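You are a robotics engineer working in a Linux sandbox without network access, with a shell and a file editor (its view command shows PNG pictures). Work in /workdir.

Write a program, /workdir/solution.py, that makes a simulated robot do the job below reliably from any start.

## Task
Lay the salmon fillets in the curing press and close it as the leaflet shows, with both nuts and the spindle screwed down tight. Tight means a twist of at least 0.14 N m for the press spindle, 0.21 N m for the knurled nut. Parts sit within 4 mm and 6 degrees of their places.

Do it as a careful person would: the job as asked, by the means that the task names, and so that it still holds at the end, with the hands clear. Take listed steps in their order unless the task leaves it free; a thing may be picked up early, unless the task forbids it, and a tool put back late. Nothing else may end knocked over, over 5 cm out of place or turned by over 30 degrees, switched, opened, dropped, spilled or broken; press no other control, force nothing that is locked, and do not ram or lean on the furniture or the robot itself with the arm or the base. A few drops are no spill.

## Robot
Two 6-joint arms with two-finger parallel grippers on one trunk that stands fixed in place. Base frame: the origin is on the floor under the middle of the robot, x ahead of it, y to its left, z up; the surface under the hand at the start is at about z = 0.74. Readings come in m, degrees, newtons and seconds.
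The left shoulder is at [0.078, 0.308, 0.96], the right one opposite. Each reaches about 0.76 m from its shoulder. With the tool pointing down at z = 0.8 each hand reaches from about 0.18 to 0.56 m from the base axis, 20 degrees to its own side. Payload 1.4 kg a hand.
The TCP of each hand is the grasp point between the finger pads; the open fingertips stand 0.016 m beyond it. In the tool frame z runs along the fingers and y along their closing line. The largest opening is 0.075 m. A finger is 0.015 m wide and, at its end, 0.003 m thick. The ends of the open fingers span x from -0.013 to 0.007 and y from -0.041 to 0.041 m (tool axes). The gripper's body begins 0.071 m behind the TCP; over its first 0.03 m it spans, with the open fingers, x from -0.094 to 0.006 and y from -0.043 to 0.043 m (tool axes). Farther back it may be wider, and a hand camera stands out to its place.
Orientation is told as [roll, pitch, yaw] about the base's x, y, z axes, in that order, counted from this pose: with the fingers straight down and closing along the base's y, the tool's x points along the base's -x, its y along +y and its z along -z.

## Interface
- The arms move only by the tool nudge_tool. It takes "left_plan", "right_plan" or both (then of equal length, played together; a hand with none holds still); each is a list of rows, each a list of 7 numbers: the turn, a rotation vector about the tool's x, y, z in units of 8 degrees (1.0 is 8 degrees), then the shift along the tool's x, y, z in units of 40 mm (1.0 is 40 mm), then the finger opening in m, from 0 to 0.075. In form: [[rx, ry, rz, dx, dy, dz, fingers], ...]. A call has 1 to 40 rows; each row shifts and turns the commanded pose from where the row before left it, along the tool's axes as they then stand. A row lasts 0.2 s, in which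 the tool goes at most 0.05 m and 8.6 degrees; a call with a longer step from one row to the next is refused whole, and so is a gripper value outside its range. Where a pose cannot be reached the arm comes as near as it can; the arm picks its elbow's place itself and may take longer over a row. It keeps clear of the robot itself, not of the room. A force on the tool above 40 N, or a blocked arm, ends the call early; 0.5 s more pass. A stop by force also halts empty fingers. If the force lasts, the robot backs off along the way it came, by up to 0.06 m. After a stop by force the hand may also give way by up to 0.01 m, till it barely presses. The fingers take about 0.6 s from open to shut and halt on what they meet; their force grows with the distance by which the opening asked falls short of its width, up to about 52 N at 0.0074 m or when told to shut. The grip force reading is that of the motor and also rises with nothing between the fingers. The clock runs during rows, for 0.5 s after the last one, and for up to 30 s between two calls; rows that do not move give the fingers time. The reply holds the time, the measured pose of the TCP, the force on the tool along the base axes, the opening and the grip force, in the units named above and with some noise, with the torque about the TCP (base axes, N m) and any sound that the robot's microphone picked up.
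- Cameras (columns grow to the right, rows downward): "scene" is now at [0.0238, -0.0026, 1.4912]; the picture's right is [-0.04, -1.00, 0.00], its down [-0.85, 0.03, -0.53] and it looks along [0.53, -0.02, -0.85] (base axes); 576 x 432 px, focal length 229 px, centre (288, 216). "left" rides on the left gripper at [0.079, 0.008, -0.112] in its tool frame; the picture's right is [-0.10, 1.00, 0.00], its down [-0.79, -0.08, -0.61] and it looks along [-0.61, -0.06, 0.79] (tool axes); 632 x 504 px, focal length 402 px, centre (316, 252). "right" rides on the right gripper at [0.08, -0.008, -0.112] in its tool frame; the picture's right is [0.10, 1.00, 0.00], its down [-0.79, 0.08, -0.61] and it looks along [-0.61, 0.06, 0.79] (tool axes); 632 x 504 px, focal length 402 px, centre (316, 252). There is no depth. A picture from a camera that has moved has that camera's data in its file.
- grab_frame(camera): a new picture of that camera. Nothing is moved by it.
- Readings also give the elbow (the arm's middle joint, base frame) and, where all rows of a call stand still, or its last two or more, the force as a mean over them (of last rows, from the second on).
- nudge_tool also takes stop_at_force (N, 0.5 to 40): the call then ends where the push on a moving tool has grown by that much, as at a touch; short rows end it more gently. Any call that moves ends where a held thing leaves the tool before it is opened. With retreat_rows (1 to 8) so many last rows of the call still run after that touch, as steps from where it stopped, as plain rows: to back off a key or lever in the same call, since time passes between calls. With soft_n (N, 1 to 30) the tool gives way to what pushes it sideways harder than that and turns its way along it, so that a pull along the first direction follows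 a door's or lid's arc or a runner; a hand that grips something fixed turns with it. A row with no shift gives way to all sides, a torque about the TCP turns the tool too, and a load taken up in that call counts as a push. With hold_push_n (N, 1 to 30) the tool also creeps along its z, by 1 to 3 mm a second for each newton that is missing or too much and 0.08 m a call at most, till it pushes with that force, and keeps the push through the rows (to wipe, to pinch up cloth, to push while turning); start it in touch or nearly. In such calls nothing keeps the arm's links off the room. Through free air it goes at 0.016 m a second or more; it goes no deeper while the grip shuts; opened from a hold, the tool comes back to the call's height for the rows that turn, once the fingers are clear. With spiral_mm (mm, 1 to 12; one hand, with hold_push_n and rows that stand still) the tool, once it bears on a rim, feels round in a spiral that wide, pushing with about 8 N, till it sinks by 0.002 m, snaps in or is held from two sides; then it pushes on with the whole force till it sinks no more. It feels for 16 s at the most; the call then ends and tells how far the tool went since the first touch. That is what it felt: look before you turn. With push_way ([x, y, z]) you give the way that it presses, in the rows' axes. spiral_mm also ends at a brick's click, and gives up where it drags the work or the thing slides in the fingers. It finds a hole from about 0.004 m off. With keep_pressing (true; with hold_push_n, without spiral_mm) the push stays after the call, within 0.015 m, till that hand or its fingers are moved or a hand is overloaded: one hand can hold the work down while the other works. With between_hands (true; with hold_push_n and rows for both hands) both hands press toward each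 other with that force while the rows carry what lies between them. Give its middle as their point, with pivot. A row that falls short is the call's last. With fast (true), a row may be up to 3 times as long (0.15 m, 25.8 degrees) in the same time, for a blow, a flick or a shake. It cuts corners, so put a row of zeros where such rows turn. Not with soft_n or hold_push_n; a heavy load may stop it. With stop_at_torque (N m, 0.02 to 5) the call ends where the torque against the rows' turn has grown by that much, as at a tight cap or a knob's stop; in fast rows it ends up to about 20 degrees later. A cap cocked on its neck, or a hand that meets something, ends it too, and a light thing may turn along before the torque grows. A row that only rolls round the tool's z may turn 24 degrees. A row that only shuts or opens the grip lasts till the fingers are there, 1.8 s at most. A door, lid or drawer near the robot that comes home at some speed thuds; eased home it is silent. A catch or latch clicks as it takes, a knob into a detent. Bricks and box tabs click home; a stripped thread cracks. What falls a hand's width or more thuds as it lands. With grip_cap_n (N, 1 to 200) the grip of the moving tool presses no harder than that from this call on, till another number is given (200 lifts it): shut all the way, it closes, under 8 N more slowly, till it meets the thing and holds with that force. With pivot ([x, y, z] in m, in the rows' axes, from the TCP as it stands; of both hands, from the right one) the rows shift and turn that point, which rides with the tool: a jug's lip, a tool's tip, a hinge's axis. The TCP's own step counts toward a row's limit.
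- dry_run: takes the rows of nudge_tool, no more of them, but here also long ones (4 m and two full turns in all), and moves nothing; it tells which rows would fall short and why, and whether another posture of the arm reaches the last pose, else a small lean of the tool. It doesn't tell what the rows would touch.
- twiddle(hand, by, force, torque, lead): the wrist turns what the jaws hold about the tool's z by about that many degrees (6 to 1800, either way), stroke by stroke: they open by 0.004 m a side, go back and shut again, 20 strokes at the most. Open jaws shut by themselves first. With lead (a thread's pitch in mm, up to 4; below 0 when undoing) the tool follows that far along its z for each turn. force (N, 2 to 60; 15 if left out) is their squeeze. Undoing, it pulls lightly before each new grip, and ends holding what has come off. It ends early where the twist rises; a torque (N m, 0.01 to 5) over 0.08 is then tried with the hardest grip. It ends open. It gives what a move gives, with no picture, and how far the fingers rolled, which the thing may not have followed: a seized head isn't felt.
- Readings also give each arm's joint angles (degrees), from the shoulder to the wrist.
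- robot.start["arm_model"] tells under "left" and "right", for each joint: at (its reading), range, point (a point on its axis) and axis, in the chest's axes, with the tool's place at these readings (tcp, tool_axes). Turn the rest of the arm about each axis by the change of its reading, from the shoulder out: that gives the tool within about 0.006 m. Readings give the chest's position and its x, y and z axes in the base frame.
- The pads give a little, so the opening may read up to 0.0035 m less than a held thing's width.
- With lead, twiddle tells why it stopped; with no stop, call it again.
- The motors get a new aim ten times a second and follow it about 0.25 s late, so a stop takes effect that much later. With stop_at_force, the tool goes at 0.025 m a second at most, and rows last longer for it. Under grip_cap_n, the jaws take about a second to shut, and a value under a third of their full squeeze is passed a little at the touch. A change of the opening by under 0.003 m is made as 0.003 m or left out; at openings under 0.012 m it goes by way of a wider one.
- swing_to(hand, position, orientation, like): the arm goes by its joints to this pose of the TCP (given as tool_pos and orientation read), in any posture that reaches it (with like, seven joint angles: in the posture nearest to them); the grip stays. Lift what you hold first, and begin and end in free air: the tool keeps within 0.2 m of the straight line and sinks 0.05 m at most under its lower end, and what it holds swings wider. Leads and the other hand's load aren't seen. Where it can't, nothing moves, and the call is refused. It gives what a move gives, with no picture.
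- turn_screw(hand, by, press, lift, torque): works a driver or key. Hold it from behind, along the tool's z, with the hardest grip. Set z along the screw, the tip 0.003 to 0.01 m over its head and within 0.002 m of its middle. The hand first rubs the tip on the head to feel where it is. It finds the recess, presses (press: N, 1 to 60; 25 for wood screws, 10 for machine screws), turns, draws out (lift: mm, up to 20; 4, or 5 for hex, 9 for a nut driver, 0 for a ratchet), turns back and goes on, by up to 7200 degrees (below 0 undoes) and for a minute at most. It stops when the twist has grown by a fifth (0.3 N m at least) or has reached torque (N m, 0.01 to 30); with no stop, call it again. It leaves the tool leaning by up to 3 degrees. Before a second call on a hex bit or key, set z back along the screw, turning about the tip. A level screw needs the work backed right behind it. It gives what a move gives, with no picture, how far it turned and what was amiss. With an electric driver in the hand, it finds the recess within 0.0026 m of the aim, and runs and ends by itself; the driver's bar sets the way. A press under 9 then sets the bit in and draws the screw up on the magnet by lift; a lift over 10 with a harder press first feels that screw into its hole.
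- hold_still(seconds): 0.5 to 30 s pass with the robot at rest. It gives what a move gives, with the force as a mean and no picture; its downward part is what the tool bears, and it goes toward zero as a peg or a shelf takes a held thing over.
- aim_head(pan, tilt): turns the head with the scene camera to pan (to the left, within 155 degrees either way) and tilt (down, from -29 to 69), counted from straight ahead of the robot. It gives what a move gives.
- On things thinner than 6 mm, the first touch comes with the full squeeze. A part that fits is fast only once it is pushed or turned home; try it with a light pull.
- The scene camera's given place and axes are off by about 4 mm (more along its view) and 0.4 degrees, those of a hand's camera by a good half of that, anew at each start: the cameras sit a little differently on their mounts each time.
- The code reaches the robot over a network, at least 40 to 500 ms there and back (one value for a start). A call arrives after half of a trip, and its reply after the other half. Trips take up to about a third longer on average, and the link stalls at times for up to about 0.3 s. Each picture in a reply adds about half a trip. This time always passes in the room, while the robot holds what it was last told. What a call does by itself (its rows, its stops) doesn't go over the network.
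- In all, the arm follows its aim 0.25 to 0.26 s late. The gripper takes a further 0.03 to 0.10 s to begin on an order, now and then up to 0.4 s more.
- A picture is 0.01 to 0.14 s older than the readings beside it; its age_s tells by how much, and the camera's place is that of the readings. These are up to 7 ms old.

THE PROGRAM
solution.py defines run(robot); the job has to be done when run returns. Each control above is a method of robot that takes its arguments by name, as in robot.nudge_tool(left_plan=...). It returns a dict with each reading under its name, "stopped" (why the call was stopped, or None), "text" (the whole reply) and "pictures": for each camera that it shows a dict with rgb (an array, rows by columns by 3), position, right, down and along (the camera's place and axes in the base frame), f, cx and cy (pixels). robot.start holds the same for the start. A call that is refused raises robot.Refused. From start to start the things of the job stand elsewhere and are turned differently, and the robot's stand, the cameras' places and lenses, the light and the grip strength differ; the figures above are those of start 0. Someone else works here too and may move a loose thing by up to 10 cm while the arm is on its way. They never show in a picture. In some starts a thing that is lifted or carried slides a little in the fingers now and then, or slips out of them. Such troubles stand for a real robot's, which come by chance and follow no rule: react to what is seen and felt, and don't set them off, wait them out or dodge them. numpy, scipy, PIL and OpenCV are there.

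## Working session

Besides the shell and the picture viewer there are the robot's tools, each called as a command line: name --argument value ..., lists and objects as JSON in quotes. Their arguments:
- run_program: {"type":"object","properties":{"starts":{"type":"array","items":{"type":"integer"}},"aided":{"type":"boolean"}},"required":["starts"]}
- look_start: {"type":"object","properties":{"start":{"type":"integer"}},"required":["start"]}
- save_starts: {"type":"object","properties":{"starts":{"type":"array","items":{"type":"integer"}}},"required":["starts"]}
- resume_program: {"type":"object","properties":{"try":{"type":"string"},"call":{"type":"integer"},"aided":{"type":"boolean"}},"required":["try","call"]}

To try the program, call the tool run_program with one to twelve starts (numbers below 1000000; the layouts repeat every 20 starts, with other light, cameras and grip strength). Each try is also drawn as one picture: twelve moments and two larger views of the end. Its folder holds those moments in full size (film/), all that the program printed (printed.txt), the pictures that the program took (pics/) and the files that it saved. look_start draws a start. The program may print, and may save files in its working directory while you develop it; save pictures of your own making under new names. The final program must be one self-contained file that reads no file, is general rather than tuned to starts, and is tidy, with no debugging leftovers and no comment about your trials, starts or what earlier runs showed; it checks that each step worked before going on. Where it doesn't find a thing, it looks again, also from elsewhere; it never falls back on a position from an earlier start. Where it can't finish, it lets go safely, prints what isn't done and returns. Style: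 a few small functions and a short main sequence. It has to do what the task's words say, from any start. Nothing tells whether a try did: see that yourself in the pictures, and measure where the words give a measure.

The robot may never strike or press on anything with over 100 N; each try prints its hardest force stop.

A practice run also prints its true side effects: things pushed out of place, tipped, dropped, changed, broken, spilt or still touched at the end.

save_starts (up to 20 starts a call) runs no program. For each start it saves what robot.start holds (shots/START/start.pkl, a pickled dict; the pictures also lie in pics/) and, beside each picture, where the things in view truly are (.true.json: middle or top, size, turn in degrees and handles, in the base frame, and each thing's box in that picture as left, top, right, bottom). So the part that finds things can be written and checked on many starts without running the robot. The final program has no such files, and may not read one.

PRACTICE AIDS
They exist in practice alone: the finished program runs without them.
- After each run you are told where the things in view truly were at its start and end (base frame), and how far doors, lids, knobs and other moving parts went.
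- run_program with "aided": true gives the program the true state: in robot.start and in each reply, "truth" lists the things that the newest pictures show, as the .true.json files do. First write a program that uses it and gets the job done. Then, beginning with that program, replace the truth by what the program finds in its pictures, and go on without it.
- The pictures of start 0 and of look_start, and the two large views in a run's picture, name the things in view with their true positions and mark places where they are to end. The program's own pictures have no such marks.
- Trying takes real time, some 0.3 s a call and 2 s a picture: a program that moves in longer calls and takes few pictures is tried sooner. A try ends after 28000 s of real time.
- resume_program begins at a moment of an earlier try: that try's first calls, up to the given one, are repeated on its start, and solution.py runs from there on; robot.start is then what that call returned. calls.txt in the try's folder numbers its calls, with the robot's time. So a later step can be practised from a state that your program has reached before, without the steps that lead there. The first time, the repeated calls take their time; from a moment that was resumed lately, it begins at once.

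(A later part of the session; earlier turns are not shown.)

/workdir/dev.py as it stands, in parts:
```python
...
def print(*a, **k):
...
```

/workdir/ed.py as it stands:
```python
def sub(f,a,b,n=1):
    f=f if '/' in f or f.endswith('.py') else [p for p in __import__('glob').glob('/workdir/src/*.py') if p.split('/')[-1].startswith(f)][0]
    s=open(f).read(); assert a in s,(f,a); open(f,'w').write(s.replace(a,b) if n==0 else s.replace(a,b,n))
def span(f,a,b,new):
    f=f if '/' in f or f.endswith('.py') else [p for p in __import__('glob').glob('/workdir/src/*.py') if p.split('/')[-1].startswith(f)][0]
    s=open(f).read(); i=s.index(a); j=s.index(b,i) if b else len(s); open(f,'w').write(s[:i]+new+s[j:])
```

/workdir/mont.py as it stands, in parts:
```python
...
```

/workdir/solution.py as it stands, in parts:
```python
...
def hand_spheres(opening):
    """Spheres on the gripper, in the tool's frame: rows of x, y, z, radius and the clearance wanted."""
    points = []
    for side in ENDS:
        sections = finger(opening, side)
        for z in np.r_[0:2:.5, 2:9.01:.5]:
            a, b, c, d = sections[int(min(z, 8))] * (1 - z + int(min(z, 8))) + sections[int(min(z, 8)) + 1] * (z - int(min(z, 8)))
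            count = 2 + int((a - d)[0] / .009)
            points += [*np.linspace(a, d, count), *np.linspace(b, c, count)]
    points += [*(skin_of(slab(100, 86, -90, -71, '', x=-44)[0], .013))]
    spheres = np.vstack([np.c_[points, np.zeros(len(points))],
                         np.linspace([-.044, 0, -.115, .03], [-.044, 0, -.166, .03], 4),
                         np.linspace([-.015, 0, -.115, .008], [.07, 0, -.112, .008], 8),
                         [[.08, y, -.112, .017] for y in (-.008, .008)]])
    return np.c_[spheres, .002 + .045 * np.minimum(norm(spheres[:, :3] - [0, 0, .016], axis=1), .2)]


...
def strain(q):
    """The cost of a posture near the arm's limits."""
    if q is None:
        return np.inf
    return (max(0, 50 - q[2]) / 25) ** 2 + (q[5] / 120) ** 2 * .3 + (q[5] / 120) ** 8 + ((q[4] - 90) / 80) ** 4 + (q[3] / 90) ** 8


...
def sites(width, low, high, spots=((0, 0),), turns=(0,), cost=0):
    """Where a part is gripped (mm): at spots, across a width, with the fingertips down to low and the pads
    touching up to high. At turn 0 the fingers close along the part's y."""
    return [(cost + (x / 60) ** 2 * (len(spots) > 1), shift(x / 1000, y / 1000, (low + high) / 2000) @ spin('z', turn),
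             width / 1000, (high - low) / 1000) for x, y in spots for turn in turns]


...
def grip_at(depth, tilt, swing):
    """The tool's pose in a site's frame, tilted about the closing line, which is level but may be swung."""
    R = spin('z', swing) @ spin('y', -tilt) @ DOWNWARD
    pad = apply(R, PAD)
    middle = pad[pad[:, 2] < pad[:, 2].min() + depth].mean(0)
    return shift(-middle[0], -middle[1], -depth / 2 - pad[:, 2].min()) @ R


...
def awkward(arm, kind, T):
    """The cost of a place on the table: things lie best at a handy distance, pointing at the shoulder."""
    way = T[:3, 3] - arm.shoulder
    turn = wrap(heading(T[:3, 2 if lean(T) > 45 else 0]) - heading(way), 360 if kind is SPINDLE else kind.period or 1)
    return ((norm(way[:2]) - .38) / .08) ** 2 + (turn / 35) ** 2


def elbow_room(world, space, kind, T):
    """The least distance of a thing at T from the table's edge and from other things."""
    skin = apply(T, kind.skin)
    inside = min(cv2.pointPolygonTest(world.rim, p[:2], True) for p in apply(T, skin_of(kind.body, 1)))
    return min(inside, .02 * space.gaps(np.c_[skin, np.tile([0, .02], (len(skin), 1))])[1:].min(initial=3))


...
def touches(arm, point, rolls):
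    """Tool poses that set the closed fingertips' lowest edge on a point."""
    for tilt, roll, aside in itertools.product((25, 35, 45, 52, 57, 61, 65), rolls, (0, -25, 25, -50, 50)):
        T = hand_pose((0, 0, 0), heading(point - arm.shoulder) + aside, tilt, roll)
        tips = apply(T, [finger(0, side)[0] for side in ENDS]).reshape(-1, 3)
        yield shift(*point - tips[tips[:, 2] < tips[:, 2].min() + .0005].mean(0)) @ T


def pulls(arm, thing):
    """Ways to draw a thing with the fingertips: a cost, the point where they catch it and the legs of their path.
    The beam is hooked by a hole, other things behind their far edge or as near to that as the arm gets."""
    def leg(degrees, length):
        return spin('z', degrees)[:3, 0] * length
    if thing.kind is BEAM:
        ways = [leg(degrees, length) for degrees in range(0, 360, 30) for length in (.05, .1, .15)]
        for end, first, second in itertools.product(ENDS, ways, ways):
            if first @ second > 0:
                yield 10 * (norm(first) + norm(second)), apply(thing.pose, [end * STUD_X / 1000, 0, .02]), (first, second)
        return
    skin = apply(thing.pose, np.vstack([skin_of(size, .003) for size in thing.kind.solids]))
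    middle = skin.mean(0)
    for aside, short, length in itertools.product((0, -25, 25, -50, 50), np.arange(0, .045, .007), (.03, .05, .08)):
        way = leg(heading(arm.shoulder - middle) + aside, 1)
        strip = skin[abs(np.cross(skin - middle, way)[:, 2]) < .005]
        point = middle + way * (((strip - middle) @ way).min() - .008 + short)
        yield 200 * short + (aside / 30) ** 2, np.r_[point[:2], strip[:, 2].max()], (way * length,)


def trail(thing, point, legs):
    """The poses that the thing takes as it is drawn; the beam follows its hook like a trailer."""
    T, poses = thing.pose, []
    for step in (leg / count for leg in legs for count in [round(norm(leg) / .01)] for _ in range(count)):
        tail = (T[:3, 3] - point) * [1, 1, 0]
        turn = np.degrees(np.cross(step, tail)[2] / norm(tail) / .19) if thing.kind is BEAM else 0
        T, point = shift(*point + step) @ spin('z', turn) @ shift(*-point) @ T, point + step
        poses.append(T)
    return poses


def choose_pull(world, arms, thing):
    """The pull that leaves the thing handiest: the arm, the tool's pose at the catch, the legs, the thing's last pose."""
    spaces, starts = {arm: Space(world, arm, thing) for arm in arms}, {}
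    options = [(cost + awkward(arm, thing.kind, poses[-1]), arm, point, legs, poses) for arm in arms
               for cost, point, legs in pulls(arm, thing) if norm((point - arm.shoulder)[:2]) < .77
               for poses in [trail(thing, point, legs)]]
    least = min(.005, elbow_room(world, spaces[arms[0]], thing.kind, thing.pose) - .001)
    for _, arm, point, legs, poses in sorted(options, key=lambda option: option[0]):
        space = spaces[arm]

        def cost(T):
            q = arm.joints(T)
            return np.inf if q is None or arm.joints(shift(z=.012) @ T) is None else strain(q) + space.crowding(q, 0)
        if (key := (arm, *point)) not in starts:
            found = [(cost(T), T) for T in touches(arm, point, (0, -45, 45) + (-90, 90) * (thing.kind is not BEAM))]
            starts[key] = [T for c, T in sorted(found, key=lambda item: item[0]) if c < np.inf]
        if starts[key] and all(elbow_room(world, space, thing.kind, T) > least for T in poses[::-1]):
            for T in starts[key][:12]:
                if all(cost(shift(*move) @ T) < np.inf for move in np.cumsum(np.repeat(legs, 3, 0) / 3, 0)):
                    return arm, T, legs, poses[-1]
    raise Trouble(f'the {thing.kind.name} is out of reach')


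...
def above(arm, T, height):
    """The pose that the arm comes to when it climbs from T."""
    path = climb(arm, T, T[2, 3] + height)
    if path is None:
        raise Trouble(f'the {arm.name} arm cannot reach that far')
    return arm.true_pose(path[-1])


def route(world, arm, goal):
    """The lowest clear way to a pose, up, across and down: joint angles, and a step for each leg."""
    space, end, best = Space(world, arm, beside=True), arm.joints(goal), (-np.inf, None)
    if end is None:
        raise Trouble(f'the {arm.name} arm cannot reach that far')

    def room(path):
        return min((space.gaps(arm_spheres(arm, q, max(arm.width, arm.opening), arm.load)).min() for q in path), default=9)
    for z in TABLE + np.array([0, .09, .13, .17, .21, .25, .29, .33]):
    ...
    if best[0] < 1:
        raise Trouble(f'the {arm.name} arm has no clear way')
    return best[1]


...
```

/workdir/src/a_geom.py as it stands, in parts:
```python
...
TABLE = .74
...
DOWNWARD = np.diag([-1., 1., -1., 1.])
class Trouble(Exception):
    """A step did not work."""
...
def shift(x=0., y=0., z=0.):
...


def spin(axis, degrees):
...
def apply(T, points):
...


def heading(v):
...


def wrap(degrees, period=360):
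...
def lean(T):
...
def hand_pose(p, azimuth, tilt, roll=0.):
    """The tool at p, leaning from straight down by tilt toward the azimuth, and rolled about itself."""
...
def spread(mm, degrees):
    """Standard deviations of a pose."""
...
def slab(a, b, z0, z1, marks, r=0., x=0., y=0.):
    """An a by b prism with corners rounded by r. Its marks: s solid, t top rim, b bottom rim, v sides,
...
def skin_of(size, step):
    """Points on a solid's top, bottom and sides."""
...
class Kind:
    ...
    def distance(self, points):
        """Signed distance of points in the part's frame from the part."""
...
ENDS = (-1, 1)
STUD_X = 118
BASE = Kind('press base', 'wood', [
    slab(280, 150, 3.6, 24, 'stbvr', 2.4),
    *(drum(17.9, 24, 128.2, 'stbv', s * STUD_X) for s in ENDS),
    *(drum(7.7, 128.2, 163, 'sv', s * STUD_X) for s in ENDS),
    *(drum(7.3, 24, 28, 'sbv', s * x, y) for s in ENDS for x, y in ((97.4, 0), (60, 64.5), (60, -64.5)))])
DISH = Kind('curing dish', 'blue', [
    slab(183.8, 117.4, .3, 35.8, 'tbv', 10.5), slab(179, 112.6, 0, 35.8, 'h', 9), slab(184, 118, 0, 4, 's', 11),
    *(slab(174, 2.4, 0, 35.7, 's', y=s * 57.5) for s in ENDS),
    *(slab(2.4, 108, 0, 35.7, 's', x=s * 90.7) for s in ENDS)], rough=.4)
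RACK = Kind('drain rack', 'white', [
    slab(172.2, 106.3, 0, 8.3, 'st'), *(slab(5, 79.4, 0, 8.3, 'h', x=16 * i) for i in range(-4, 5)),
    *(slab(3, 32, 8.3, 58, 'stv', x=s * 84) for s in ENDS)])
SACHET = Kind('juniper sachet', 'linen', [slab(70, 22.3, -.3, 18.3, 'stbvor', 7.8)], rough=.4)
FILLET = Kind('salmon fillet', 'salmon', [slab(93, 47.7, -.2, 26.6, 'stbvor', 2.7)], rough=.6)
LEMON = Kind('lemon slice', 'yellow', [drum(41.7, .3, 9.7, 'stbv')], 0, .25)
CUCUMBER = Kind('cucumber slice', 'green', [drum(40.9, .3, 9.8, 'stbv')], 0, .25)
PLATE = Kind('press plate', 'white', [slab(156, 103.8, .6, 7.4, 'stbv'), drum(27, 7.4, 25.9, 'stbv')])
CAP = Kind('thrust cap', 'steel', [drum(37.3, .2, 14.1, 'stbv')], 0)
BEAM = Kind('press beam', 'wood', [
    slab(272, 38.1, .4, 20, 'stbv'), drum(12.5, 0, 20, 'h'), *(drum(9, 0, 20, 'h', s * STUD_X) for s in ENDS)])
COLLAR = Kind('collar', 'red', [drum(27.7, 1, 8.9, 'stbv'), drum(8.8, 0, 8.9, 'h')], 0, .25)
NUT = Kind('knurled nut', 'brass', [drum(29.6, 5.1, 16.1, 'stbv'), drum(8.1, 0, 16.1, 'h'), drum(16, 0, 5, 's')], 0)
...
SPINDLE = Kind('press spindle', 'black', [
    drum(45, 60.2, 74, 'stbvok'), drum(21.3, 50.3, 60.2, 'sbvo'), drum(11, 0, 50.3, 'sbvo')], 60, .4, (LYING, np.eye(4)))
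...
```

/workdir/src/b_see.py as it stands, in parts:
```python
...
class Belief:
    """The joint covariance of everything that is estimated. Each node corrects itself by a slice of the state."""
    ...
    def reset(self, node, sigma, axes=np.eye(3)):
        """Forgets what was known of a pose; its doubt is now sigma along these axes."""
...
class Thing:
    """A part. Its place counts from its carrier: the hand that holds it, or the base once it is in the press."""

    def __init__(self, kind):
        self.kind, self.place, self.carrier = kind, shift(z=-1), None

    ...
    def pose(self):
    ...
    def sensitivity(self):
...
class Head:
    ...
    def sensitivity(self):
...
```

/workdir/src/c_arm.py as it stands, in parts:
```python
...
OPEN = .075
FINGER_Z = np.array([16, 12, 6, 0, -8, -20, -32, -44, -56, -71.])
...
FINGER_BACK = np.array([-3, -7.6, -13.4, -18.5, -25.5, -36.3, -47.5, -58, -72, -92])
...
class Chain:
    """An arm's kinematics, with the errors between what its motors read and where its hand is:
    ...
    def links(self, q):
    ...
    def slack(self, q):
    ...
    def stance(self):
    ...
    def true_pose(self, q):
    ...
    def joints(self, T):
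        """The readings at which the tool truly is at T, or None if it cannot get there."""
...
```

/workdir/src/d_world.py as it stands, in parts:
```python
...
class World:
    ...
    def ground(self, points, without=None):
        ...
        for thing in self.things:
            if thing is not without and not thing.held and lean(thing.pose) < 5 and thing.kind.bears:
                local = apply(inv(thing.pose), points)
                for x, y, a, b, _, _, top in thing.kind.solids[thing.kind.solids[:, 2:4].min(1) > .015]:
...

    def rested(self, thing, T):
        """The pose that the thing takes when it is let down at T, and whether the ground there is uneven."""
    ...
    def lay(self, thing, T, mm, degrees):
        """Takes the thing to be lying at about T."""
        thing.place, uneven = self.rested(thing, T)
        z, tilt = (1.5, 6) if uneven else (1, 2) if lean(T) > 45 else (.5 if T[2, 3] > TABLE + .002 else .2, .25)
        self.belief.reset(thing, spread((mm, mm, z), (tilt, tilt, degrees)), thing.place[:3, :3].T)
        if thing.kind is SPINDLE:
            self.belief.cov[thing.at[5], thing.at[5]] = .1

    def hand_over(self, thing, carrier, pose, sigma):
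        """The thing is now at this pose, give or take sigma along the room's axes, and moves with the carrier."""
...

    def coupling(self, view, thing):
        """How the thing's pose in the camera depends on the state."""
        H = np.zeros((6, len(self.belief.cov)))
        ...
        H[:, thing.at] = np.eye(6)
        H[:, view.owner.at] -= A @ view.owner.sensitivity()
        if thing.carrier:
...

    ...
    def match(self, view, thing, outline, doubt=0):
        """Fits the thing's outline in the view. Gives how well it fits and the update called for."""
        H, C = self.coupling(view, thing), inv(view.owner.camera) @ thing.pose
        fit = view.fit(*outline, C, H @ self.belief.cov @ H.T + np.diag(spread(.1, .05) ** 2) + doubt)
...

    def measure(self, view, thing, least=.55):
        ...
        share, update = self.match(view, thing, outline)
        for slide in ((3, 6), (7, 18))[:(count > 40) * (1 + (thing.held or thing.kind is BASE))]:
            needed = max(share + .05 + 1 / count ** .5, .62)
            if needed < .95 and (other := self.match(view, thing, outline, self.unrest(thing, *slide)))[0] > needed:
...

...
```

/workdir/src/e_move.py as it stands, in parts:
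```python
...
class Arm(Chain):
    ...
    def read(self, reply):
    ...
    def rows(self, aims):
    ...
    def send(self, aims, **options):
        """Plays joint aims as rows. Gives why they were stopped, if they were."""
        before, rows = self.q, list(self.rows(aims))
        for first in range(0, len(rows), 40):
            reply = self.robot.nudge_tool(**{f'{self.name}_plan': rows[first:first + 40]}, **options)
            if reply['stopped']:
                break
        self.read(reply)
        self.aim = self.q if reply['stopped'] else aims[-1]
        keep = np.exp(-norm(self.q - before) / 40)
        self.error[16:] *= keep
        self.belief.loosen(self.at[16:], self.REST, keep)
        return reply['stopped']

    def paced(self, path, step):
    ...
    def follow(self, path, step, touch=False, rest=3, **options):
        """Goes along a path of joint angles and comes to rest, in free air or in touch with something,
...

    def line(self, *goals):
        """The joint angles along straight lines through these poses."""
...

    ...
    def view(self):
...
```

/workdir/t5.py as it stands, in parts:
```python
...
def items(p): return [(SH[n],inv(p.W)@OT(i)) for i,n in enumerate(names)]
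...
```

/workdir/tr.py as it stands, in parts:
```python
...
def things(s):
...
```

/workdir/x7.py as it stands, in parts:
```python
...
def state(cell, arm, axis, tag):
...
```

View /workdir/start0/pics/000_scene.png

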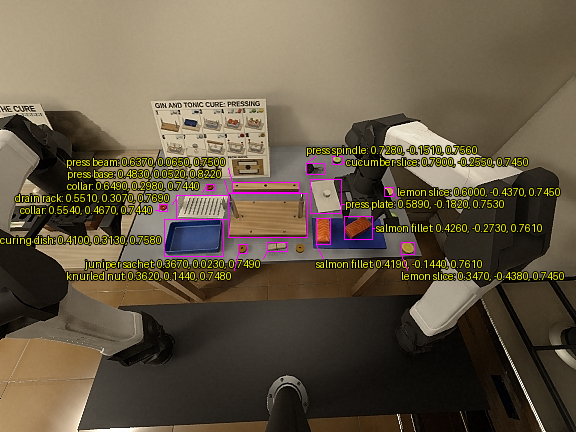

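```bash
cd /workdir && cat > t23.py <<'E'
from lib import *
import re
b=Belief(); A={n:Chain(n,b) for n in ('left','right')}
def skel(arm,q):
    L=arm.links(q)
    return np.vstack([apply(L[6],[[0,0,0],[-.02,0,-.04],[-.044,0,-.08],[-.044,0,-.125],[-.044,0,-.166],[.06,0,-.112]]),apply(L[3],[[0,0,0],[0,0,-.04]]),apply(L[2],np.linspace([0,0,0],[.22,0,.06],6))])
out=[]
for f in sorted(glob.glob('runs/01[5-9]*/calls_full.txt')):
    for l in open(f):
        m=re.findall(r'(left|right)_joint angles: (\[[^]]*\])',l)
        if len(m)<2: continue
        q={n:np.delete(eval(v),2) for n,v in m}
        D=norm(skel(A['left'],q['left'])[:,None]-skel(A['right'],q['right'])[None],axis=2)
        out.append((D.min(),np.unravel_index(D.argmin(),D.shape),'meet the other' in l))
        if 'body' in l: print('BODY',f,q)
out.sort(key=lambda o:o[0])
for o in out[:25]: print(round(o[0],3),o[1],o[2])
print([round(o[0],3) for o in out if o[2]])
E
python3 t23.py; grep -h "can't take that pose" runs/0*/calls_full.txt | cut -c1-900
```

```text
BODY runs/017_start0/calls_full.txt {'left': array([ 27.8,   0.9, 157.7, -14.4,  88.3,   3. ]), 'right': array([-48.7,  -5.8,  98.4,  77.1,  90.9,   1.6])}
0.084 (np.int64(1), np.int64(0)) False
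0.085 (np.int64(2), np.int64(0)) False
0.085 (np.int64(2), np.int64(0)) False
0.085 (np.int64(2), np.int64(0)) False
0.085 (np.int64(2), np.int64(0)) False
0.085 (np.int64(2), np.int64(0)) False
0.085 (np.int64(1), np.int64(0)) False
0.086 (np.int64(2), np.int64(0)) False
0.086 (np.int64(2), np.int64(0)) False
0.087 (np.int64(2), np.int64(0)) False
0.087 (np.int64(2), np.int64(0)) False
0.087 (np.int64(2), np.int64(0)) False
0.087 (np.int64(2), np.int64(0)) False
0.088 (np.int64(2), np.int64(0)) False
0.088 (np.int64(2), np.int64(0)) False
0.089 (np.int64(2), np.int64(0)) False
0.089 (np.int64(2), np.int64(0)) False
0.09 (np.int64(1), np.int64(0)) False
0.099 (np.int64(5), np.int64(0)) False
0.099 (np.int64(5), np.int64(0)) False
0.099 (np.int64(2), np.int64(0)) False
0.1 (np.int64(5), np.int64(0)) False
0.1 (np.int64(5), np.int64(0)) False
0.1 (np.int64(2), np.int64(0)) False
0.1 (np.int64(5), np.int64(0)) False
[np.float64(0.115), np.float64(0.117), np.float64(0.118), np.float64(0.118), np.float64(0.119)]
    time: 377.9 | left_tool_pos: [0.3654, 0.2919, 0.9465] | left_orientation: [-1.9, -42.0, -62.9] | left_force: [3.0, 1.6, 1.1] | left_mean force: [3.13, 1.29, 0.9] | left_wrist_torque: [0.07, 0.06, 0.0] | left_width: 0.075 | left_grasp_force: 0.0 | left_joint angles: [-13.1, 0.5, 0.0, 115.0, 54.6, 49.0, -73.1] | left_elbow: [0.082, 0.305, 1.224] | right_tool_pos: [0.4726, 0.1062, 0.8183] | right_orientation: [4.2, -57.2, -12.9] | right_force: [-1.5, -1.0, 0.5] | right_mean force: [-0.7, -0.15, 0.82] | right_wrist_torque: [0.14, 0.0, 0.08] | right_width: 0.0541 | right_grasp_force: 0.1 | right_joint angles: [54.7, 56.5, 0.0, 70.8, 17.1, 138.4, 48.9] | right_elbow: [0.1989, -0.104, 1.106] | right hand out of reach, approached as far as the arm can: row 1 (row 1: the arm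 can't take that pose from this posture; short by 0.0 m and 3.0 degrees) | right joints allow a turn about the tool's z 
    time: 415.9 | left_tool_pos: [0.2326, 0.5022, 1.0309] | left_orientation: [1.1, -9.5, 42.2] | left_force: [-2.4, -2.1, -3.0] | left_wrist_torque: [0.0, -0.06, -0.05] | left_width: 0.075 | left_grasp_force: 0.1 | left_joint angles: [-48.5, 0.5, 0.0, 91.6, 78.4, 90.0, -6.2] | left_elbow: [0.075, 0.3172, 1.224] | right_tool_pos: [0.5147, 0.0401, 0.941] | right_orientation: [-32.5, -14.7, 69.6] | right_force: [0.6, 0.2, 0.4] | right_wrist_torque: [-0.03, -0.07, 0.0] | right_width: 0.075 | right_grasp_force: 0.1 | right_joint angles: [45.3, 65.3, 0.0, 19.0, 68.6, 113.8, -25.7] | right_elbow: [0.2432, -0.1149, 1.07] | right hand out of reach, approached as far as the arm can: row 7 (row 7: the arm can't take that pose from this posture; short by 0.01 m and 1.0 degrees) | right joints allow a turn about the tool's z of: [0.0, -10.0] | chest position: [-0.0, -0.0001, 0.9601] | chest axes: [[
```

```bash
cd /workdir && cat >> t23.py <<'E'
for f in sorted(glob.glob('runs/01[5-9]*/calls_full.txt')):
    for l in open(f):
        if 'meet the other' in l:
            q={n:np.delete(eval(v),2) for n,v in re.findall(r'(left|right)_joint angles: (\[[^]]*\])',l)}
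            D=norm(skel(A['left'],q['left'])[:,None]-skel(A['right'],q['right'])[None],axis=2); print(f); print((D[:9,:9]*1000).round())
            break
E
python3 t23.py | tail -32
```

```text
0.085 (np.int64(2), np.int64(0)) False
0.085 (np.int64(2), np.int64(0)) False
0.085 (np.int64(1), np.int64(0)) False
0.086 (np.int64(2), np.int64(0)) False
0.086 (np.int64(2), np.int64(0)) False
0.087 (np.int64(2), np.int64(0)) False
0.087 (np.int64(2), np.int64(0)) False
0.087 (np.int64(2), np.int64(0)) False
0.087 (np.int64(2), np.int64(0)) False
0.088 (np.int64(2), np.int64(0)) False
0.088 (np.int64(2), np.int64(0)) False
0.089 (np.int64(2), np.int64(0)) False
0.089 (np.int64(2), np.int64(0)) False
0.09 (np.int64(1), np.int64(0)) False
0.099 (np.int64(5), np.int64(0)) False
0.099 (np.int64(5), np.int64(0)) False
0.099 (np.int64(2), np.int64(0)) False
0.1 (np.int64(5), np.int64(0)) False
0.1 (np.int64(5), np.int64(0)) False
0.1 (np.int64(2), np.int64(0)) False
0.1 (np.int64(5), np.int64(0)) False
[np.float64(0.115), np.float64(0.117), np.float64(0.118), np.float64(0.118), np.float64(0.119)]
runs/019_start5/calls_full.txt
[[183. 150. 125. 115. 122. 171. 180. 147. 429.]
 [222. 187. 154. 137. 133. 205. 176. 150. 424.]
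 [264. 226. 190. 168. 157. 243. 181. 164. 422.]
 [309. 271. 234. 210. 194. 282. 207. 196. 435.]
 [350. 312. 275. 248. 230. 319. 236. 230. 451.]
 [303. 274. 248. 229. 218. 265. 254. 232. 482.]
 [413. 373. 332. 301. 277. 374. 264. 269. 447.]
 [378. 339. 300. 272. 250. 343. 247. 246. 448.]
 [580. 538. 497. 455. 417. 492. 380. 398. 433.]]
```

```bash
cd /workdir && cat > /tmp/e1.py <<'E'
import sys; sys.path.insert(0,'/workdir')
from ed import *
sub('d_', '''            if thing is not without and not thing.held and lean(thing.pose) < 5 and thing.kind.bears:
''','''            if thing is not without and not thing.held and thing.kind.bears and lean(thing.pose) < 5:
''')
sub('d_', '''        thing.place, uneven = self.rested(thing, T)
        z, tilt = (1.5, 6) if uneven else (1, 2) if lean(T) > 45 else (.5 if T[2, 3] > TABLE + .002 else .2, .25)
        self.belief.reset(thing, spread((mm, mm, z), (tilt, tilt, degrees)), thing.place[:3, :3].T)
''','''        pose, uneven = self.rested(thing, T)
        z, tilt = (1.5, 6) if uneven else (1, 2) if lean(T) > 45 else (.5 if pose[2, 3] > TABLE + .002 else .2, .25)
        self.hand_over(thing, None, pose, spread((mm, mm, z), (tilt, tilt, degrees)))
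''')
sub('d_', '''    def coupling(self, view, thing):
        """How the thing's pose in the camera depends on the state."""''','''    def coupling(self, observer, thing):
        """How the thing's pose, counted from a camera's bearer or from another thing, depends on the state."""''')
sub('d_', "H[:, view.owner.at] -= A @ view.owner.sensitivity()", "H[:, observer.at] -= A @ observer.sensitivity()")
sub('d_', "H, C = self.coupling(view, thing),", "H, C = self.coupling(view.owner, thing),")
sub('d_', '''        for slide in ((3, 6), (7, 18))[:(count > 40) * (1 + (thing.held or thing.kind is BASE))]:
''','''        slides = [(3, 6)] + [(7, 18)] * (thing.held or thing.kind is BASE) + [(25, 40)] * (thing.kind is BASE and share < .45)
        for slide in slides * (count > 40):
''')
sub('e_', '''        before, rows = self.q, list(self.rows(aims))
        for first in range(0, len(rows), 40):
            reply = self.robot.nudge_tool(**{f'{self.name}_plan': rows[first:first + 40]}, **options)
            if reply['stopped']:
                break
        self.read(reply)
        self.aim = self.q if reply['stopped'] else aims[-1]
''','''        before, rows = self.q, list(self.rows(aims))
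        for first in range(0, len(rows), 40):
            reply = self.robot.nudge_tool(**{f'{self.name}_plan': rows[first:first + 40]}, **options)
            if stopped := reply['stopped'] or 'short by' in reply['text'] and 'a row fell short':
                break
        self.read(reply)
        self.aim = self.q if stopped else aims[-1]
''')
sub('e_', "        return reply['stopped']\n", "        return stopped\n")
sub('e_', '''    def line(self, *goals):''','''    def travel(self, legs, opening):
        """Follows the legs of a route; the fingers take their new opening once the first is done."""
        for path, step in legs:
            if path and not self.follow(path, step, rest=3 * (path[-1] is legs[-1][0][-1])):
                raise Trouble(f'the {self.name} arm did not get through')
            self.opening = opening

    def line(self, *goals):''')
E
python3 /tmp/e1.py && cat > src/f_plan.py <<'E'


# ---------------------------------------------------------------- clearance and routes

@functools.cache
def hand_spheres(opening):
    """Spheres on the gripper, in the tool's frame: rows of x, y, z, radius and the clearance wanted."""
    points = [*skin_of(slab(100, 86, -90, -71, '', x=-44)[0], .013)]
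    for sections in (finger(opening, side) for side in ENDS):
        for a, b, c, d in [*sections, *(sections[1:] + sections[:-1]) / 2]:
            count = 2 + int((a - d)[0] / .009)
            points += [*np.linspace(a, d, count), *np.linspace(b, c, count)]
    spheres = np.vstack([np.c_[points, np.zeros(len(points))],
                         np.linspace([-.044, 0, -.115, .03], [-.044, 0, -.166, .03], 4),
                         np.linspace([-.015, 0, -.115, .008], [.07, 0, -.112, .008], 8),
                         [[.08, y, -.112, .017] for y in (-.008, .008)]])
    return np.c_[spheres, .002 + .045 * np.minimum(norm(spheres[:, :3] - [0, 0, .016], axis=1), .2)]


def spine(links):
    """Points along the middle of the forearm, the wrist and the hand."""
    return np.vstack([apply(links[2], np.linspace([.06, 0, .06], [.22, 0, .06], 6)), apply(links[3], [[0, 0, 0], [0, 0, -.04]]),
                      apply(links[4], [[.03, 0, 0], [.06, 0, 0]]),
                      apply(links[6], [[-.044, 0, -.14], [-.044, 0, -.08], [0, 0, 0], [.05, 0, -.112]])])


class Space:
    """An arm's obstacles: the table, the parts, and the other arm if it stays beside.
    One part may be left out, or taken to lie at another pose."""

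    def __init__(self, world, arm, without=None, at=None, beside=False):
        bodies = [(thing.kind, thing.pose) for thing in world.things if thing is not without and thing.carrier is not arm]
        bodies += [] if at is None else [(without.kind, at)]
        self.arm, self.bodies = arm, [(kind, T[:3, 3], inv(T)) for kind, T in bodies]
        self.other = spine(arm.links(arm.q) * 0 + arm.other.links(arm.other.q)) if beside else np.ones((1, 3)) * 9

    def gaps(self, spheres):
        """The distance to the table and to each near part, as a share of what is wanted."""
        points, radii, wanted = spheres[:, :3], spheres[:, 3], spheres[:, 4]
        low, high = points.min(0), points.max(0)
        gaps = [((points[:, 2] - TABLE - radii) / wanted).min()]
        for kind, centre, back in self.bodies:
            if norm(centre - np.clip(centre, low, high)) < kind.radius + .06:
                local = apply(back, points)
                k = (abs(local - kind.box[0]) - kind.box[1]).max(1) < radii + 3 * wanted
                if k.any():
                    gaps.append(((kind.distance(local[k]) - radii[k]) / wanted[k]).min())
        return np.array(gaps)

    def clearances(self, q, opening, load=None):
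        """The same for the whole arm and its load."""
        links = self.arm.stance() @ self.arm.links(q + self.arm.slack(q))
        hand, middle = hand_spheres(round(opening, 3)), spine(links)
        spheres = [np.c_[apply(links[6], hand[:, :3]), hand[:, 3:]], np.c_[middle[:10], np.tile([.036, .01], (10, 1))]]
        if load:
            skin = apply(load.place, load.kind.skin)
            spheres.append(np.c_[apply(links[6], skin), 0 * skin[:, 0], .004 + .04 * norm(skin, axis=1)])
        apart = norm(middle[:, None] - self.other, axis=2).min()
        return np.r_[self.gaps(np.vstack(spheres)), (apart - .13) / .015]

    def room(self, path, opening, load):
        return min((self.clearances(q, opening, load).min() for q in path), default=9)

    def crowding(self, q, opening):
        gaps = self.clearances(q, opening)
        return (np.maximum(0, 2.5 - gaps) ** 3).sum() / 4 if gaps.min() > .4 else np.inf

    def open_above(self, T, opening, load):
        path = climb(self.arm, T, max(TABLE + .22, T[2, 3] + .04))
        return path is not None and self.room(path, opening, load) > .45


def strain(q):
    """The cost of a posture near the arm's limits."""
    if q is None:
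        return np.inf
    return (max(0, 50 - q[2]) / 25) ** 2 + (q[5] / 120) ** 2 * .3 + (q[5] / 120) ** 8 + ((q[4] - 90) / 80) ** 4 + (q[3] / 90) ** 8


def climb(arm, T, z):
    """Joint angles on the way from T up to the height z. Where the reach ends, the hand tips outward, then draws back."""
    path, give = [], 0
    outward = shift(*T[:3, 3]) @ spin('z', heading(T[:3, 3] - arm.shoulder))
    for rise in np.linspace(0, z - T[2, 3], 2 + int((z - T[2, 3]) / .02))[1:] if z > T[2, 3] else []:
        while True:
            q = arm.joints(outward @ shift(-.005 * max(0, give - 12), 0, rise) @ spin('y', -1.5 * min(give, 12)) @ inv(outward) @ T)
            if q is not None and q[2] > 19 + min(8, 70 * rise):
                break
            if (give := give + 1) > 50:
                return None
        path.append(q)
    return path


def above(arm, T, height):
    """The pose that the arm comes to when it climbs from T."""
    path = climb(arm, T, T[2, 3] + height)
    if path is None:
        raise Trouble(f'the {arm.name} arm cannot reach that far')
    return arm.true_pose(path[-1])


def route(world, arm, goal, opening):
    """The lowest clear way to a pose: the legs up, across and down, each as joint angles and a step."""
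    space, end, best = Space(world, arm, beside=True), arm.joints(goal), (-np.inf, None)
    if end is None:
        raise Trouble(f'the {arm.name} arm cannot reach that far')
    openings = arm.width, max(arm.width, opening), max(arm.width * bool(arm.load), opening)
    for z in TABLE + np.array([0, .09, .13, .17, .21, .25, .29, .33]):
        up, down = climb(arm, arm.tool, z), climb(arm, goal, z)
        if up is not None and down is not None:
            a, b = [arm.q, *up][-1], [end, *down][-1]
            legs = up, list(np.linspace(a, b, 3 + int(abs(b - a).max() / 2.5))), [end, *down][-2::-1]
            rooms = [space.room(leg, width, arm.load) for leg, width in zip(legs, openings)]
            worth = min(rooms[1], 2.5 * rooms[2], 2.5)
            if worth > 1 and (worth := worth + min(3 * rooms[0], 1)) > best[0] + .05:
                best = worth, [(leg, top * np.clip(room / 2, .4, 1)) for leg, room, top in zip(legs, rooms, (.025, .04, .025))]
            if worth == 3.5:
                break
    if best[1] is None:
        raise Trouble(f'the {arm.name} arm has no clear way')
    return best[1] if best[1][2][0] else best[1][:2]


# ---------------------------------------------------------------- grips

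def sites(width, low, high, spots=((0, 0),), turns=(0,), cost=0):
    """Where a part is gripped (mm): at spots, across a width, with the fingertips down to low and the pads
    touching up to high. At turn 0 the fingers close along the part's y."""
    return [(cost + (x / 60) ** 2 * (len(spots) > 1), shift(x / 1000, y / 1000, (low + high) / 2000) @ spin('z', turn),
             width / 1000, (high - low) / 1000) for x, y in spots for turn in turns]


HOVER = .035
PAD = np.array([(x, 0, z) for z in range(-4, 17, 2) for x in np.linspace(np.interp(-z, -FINGER_Z, FINGER_BACK), 6.8, 5)]) / 1000
TILTS = (-30, -15, 0, 10, 20, 30, 38, 45, 50, 54, 58)
SITES = {
    DISH: sites(2.5, 12, 36, [(x, 57.75) for x in (-30, 0, 30)], (0, 180)) + sites(2.5, 12, 36, [(90.75, 0)], (90, 270), 1),
    RACK: sites(3, 32, 58, [(84.2, 0)], (90, 270)) + sites(32, 32, 58, [(84.2, 0)], (0, 180), 1),
    SACHET: [site for low in (3, 6, 8) for site in sites(22, low, 16, [(x, 0) for x in (-12, 0, 12)], cost=(low / 6) ** 2)],
    FILLET: [site for x in (0, -8, 8, -16, 16) for low in (4, 8, 12) for site in sites(48, low, 24, [(x, 0)], cost=(x / 7) ** 2 + low / 8)],
    LEMON: sites(42, 2, 10), CUCUMBER: sites(41, 2, 10), CAP: sites(37, 2, 14),
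    PLATE: sites(27.5, 10, 26, turns=range(0, 180, 15)),
    BEAM: sites(38, 2, 20, [(x, 0) for x in (-95, -75, -50, -25, 0, 25, 50, 75, 95)]),
    COLLAR: sites(28, 1.5, 9), NUT: sites(30, 4, 16), SPINDLE: sites(44, 60, 75, turns=(0, 15, 30, 45))}
LYING_SITES = sites(44, 14, 34, [(5, 0)], (0, 180))

# Site and tool count from the thing, final is the tool's pose counted from the seat.
Grip = collections.namedtuple('Grip', 'cost arm site tool width final opening', defaults=(None, None))


@functools.cache
def grip_at(depth, tilt, swing):
    """The tool's pose in a site's frame, tilted about the closing line, which is level but may be swung."""
    R = spin('z', swing) @ spin('y', -tilt) @ DOWNWARD
    pad = apply(R, PAD)
    middle = pad[pad[:, 2] < pad[:, 2].min() + depth].mean(0)
    return shift(-middle[0], -middle[1], -depth / 2 - pad[:, 2].min()) @ R


def grips(arms, kind, pose, rough=False):
    """Ways to hold a thing that lies at this pose, cheapest first. Rough ones may be swung."""
    base, places = np.eye(4), SITES[kind]
    if lean(pose) > 45:
        base, places = inv(pose) @ shift(*apply(pose, [0, 0, .0625])[:2], TABLE) @ spin('z', heading(pose[:3, 2])), LYING_SITES
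    swings = (0, -15, 15, -30, 30, -42, 42) if rough and kind in (FILLET, SACHET, SPINDLE) else (0,)
    return sorted((Grip(cost + (tilt / 45) ** 2 + (tilt < 0) + (swing / 15) ** 2, arm, base @ site,
                        base @ site @ grip_at(depth, tilt, swing), width + .0004 * abs(swing))
                   for cost, site, width, depth in places for tilt in TILTS for swing in swings for arm in arms),
                  key=lambda grip: grip.cost)


def best_pose(space, poses, openings, spares, limit=30):
    """The cheapest of these tool poses that has room, and reach for some spare moves: cost, index, opening."""
    arm, best = space.arm, (limit, None, None)
    for cost, i, q in sorted((strain(q), i, q) for i, q in enumerate(map(arm.joints, poses))):
        if cost >= best[0]:
            break
        if all(arm.joints(spare @ poses[i]) is not None for spare in spares):
            best = min([best] + [(cost + space.crowding(q, opening), i, opening) for opening in openings], key=lambda b: b[0])
    return best


def placings(world, arms, thing, pose, task):
    """The grips of a thing that lies at this pose which can bring it to its seat, cheapest first."""
    goal, spaces, found = task.goal(), {arm: Space(world, arm, thing) for arm in arms}, []
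    turns = [spin('z', turn) for turn in range(0, 360, 180 if thing.kind.period == 180 else 15)]
    spares = [shift(.006, 0, task.hover)] + [goal @ spin('z', -60) @ inv(goal) @ shift(.003, 0, .008)] * bool(task.torque)
    for grip in grips(arms, thing.kind, pose):
        space, load = spaces[grip.arm], Thing(thing.kind, inv(grip.tool))
        cost, i, _ = best_pose(space, [goal @ turn @ grip.tool for turn in turns], [grip.width + .005], spares)
        if i is not None and space.open_above(shift(z=task.hover) @ goal @ turns[i] @ grip.tool, grip.width, load):
            found.append(grip._replace(cost=grip.cost + cost, final=turns[i] @ grip.tool))
    return sorted(found, key=lambda grip: grip.cost)


def choose(world, thing, pose, options, limit=30):
    """The best of these grips that can take the thing where it lies, if any."""
    spaces, best = {arm: Space(world, arm, thing, pose) for arm in {grip.arm for grip in options}}, None
    turns = [spin('z', turn) for turn in range(0, 360, 360 if lean(pose) > 45 else thing.kind.period or 15)]
    spare = shift(.002, 0, .045 if thing.kind is SPINDLE and lean(pose) < 45 else .02)
    for grip in itertools.takewhile(lambda grip: grip.cost < limit, options):
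        space, openings = spaces[grip.arm], [min(grip.width + gap, OPEN) for gap in (.007, .013, .022)]
        cost, i, opening = best_pose(space, [pose @ turn @ grip.tool for turn in turns], openings, [spare], limit - grip.cost)
        if i is not None and space.open_above(pose @ turns[i] @ grip.tool, opening, None):
            limit = grip.cost + cost
            best = grip._replace(cost=limit, site=turns[i] @ grip.site, tool=turns[i] @ grip.tool, opening=opening)
    return best


# ---------------------------------------------------------------- handier places

def awkward(arm, kind, T):
    """The cost of a place on the table: things lie best at a handy distance, pointing at the shoulder."""
    way = T[:3, 3] - arm.shoulder
    turn = wrap(heading(T[:3, 2 if lean(T) > 45 else 0]) - heading(way), 360 if kind is SPINDLE else kind.period or 1)
    return ((norm(way[:2]) - .38) / .08) ** 2 + (turn / 35) ** 2


def elbow_room(world, space, kind, T):
    """The least distance of a thing at T from the table's edge and from other things."""
    skin = apply(T, kind.skin)
    inside = min(cv2.pointPolygonTest(world.rim, p[:2], True) for p in apply(T, skin_of(kind.body, 1)))
    return min(inside, .02 * space.gaps(np.c_[skin, np.tile([0, .02], (len(skin), 1))])[1:].min(initial=3))


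def free_spot(world, arm, task):
    """The place on the table for the arm's load from which it is best taken to its seat."""
    thing, space, found = arm.load, Space(world, arm), []
    kind = thing.kind
    rest = min((kind.rests[0] @ spin('z', side - heading(thing.place[1])) for side in (90, 270)),
               key=lambda T: (T @ inv(thing.place))[2, 2])
    options = placings(world, (arm, arm.other), thing, shift(z=TABLE) @ rest, task)
    takers = {grip.arm: grip.cost for grip in options[::-1]} or {arm: 0}
    spots = [shift(*arm.shoulder[:2], TABLE) @ spin('z', azimuth) @ shift(radius) @ spin('z', turn) @ rest
             for radius in np.arange(.3, .66, .035) for azimuth in range(-63, 64, 7) for turn in range(0, 360, 20)]
    places = collections.Counter()
    for T in sorted(spots, key=lambda T: min(cost + awkward(taker, kind, T) for taker, cost in takers.items())):
        tool, place = T @ inv(thing.place), (*T[:2, 3] // .03, heading(T[:3, 0]) // 30 * bool(kind.period))
        q = arm.joints(shift(z=.004) @ tool)
        if places[place] < 3 and strain(q) < 3 and (room := elbow_room(world, space, kind, T)) > .008:
            cost = strain(q) + max(0, 3 - room / .012) ** 2 + space.crowding(q, arm.width + .012)
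            if cost < np.inf and space.open_above(shift(z=.02) @ tool, arm.width, thing):
                grip = choose(world, thing, T, options)
                found.append((cost + (grip.cost if grip else 40 + awkward(arm, kind, T)), T))
                places[place] += 1
        if len(found) > (25 if any(cost < 30 for cost, _ in found) else 120):
            break
    if not found:
        raise Trouble(f'there is no place to set the {kind.name} down')
    return min(found, key=lambda item: item[0])[1]


def touches(arm, point, rolls):
    """Tool poses that set the closed fingertips' lowest edge on a point."""
    for tilt, roll, aside in itertools.product((25, 35, 45, 52, 57, 61, 65), rolls, (0, -25, 25, -50, 50)):
        T = hand_pose((0, 0, 0), heading(point - arm.shoulder) + aside, tilt, roll)
        tips = apply(T, [finger(0, side)[0] for side in ENDS]).reshape(-1, 3)
        yield shift(*point - tips[tips[:, 2] < tips[:, 2].min() + .0005].mean(0)) @ T


def pulls(arm, thing):
    """Ways to draw a thing with the fingertips: a cost, the point where they catch it and the legs of their path.
    The beam is hooked by a hole, other things behind their far edge or as near to that as the arm gets."""
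    def leg(degrees, length):
        return spin('z', degrees)[:3, 0] * length
    if thing.kind is BEAM:
        ways = [leg(degrees, length) for degrees in range(0, 360, 30) for length in (.05, .1, .15)]
        for end, first, second in itertools.product(ENDS, ways, ways):
            if first @ second > 0:
                yield 10 * (norm(first) + norm(second)), apply(thing.pose, [end * STUD_X / 1000, 0, .02]), (first, second)
        return
    skin = apply(thing.pose, np.vstack([skin_of(size, .003) for size in thing.kind.solids]))
    middle = skin.mean(0)
    for aside, short, length in itertools.product((0, -25, 25, -50, 50), np.arange(0, .045, .007), (.03, .05, .08)):
        way = leg(heading(arm.shoulder - middle) + aside, 1)
        strip = skin[abs(np.cross(skin - middle, way)[:, 2]) < .005]
        point = middle + way * (((strip - middle) @ way).min() - .008 + short)
        yield 200 * short + (aside / 30) ** 2, np.r_[point[:2], strip[:, 2].max()], (way * length,)


def trail(thing, point, legs):
    """The poses that the thing takes as it is drawn; the beam follows its hook like a trailer."""
    T, poses = thing.pose, []
    for step in (leg / count for leg in legs for count in [round(norm(leg) / .01)] for _ in range(count)):
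        tail = (T[:3, 3] - point) * [1, 1, 0]
        turn = np.degrees(np.cross(step, tail)[2] / norm(tail) / .19) if thing.kind is BEAM else 0
        T, point = shift(*point + step) @ spin('z', turn) @ shift(*-point) @ T, point + step
        poses.append(T)
    return poses


def clear_pulls(world, arms, thing):
    """The pulls that have room, handiest first: the arm, the tool's pose at the catch, the legs, the thing's last pose."""
    spaces, starts = {arm: Space(world, arm, thing) for arm in arms}, {}
    options = [(cost + awkward(arm, thing.kind, poses[-1]), arm, point, legs, poses) for arm in arms
               for cost, point, legs in pulls(arm, thing) if norm((point - arm.shoulder)[:2]) < .77
               for poses in [trail(thing, point, legs)]]
    least = min(.005, elbow_room(world, spaces[arms[0]], thing.kind, thing.pose) - .001)
    for _, arm, point, legs, poses in sorted(options, key=lambda option: option[0]):
        space = spaces[arm]

        def cost(T):
            q = arm.joints(T)
            return np.inf if q is None or arm.joints(shift(z=.012) @ T) is None else strain(q) + space.crowding(q, 0)
        if (key := (arm, *point)) not in starts:
            found = [(cost(T), T) for T in touches(arm, point, (0, -45, 45) + (-90, 90) * (thing.kind is not BEAM))]
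            starts[key] = [T for c, T in sorted(found, key=lambda item: item[0]) if c < np.inf and space.open_above(T, 0, None)]
        if starts[key] and all(elbow_room(world, space, thing.kind, T) > least for T in poses[::-1]):
            for T in starts[key][:12]:
                if all(cost(shift(*move) @ T) < np.inf for move in np.cumsum(np.repeat(legs, 3, 0) / 3, 0)):
                    yield arm, T, legs, poses[-1]
                    break


def choose_pull(world, arms, thing):
    """The handiest pull after which the thing can be gripped, or else the handiest of all."""
    found = []
    for pull in itertools.islice(clear_pulls(world, arms, thing), 12):
        if choose(world, thing, pull[3], grips(arms, thing.kind, pull[3], True), 12):
            return pull
        found.append(pull)
    if not found:
        raise Trouble(f'the {thing.kind.name} is out of reach')
    return found[0]
E
python3 - <<'E'
import sys; sys.path.insert(0,'/workdir')
from ed import *
sub('f_', "spine(arm.links(arm.q) * 0 + arm.other.links(arm.other.q))", "spine(arm.other.links(arm.other.q))")
sub('b_', '''    def __init__(self, kind):
        self.kind, self.place, self.carrier = kind, shift(z=-1), None''','''    def __init__(self, kind, place=shift(z=-1)):
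        self.kind, self.place, self.carrier = kind, place, None''')
E
```

```text
(no output)
```

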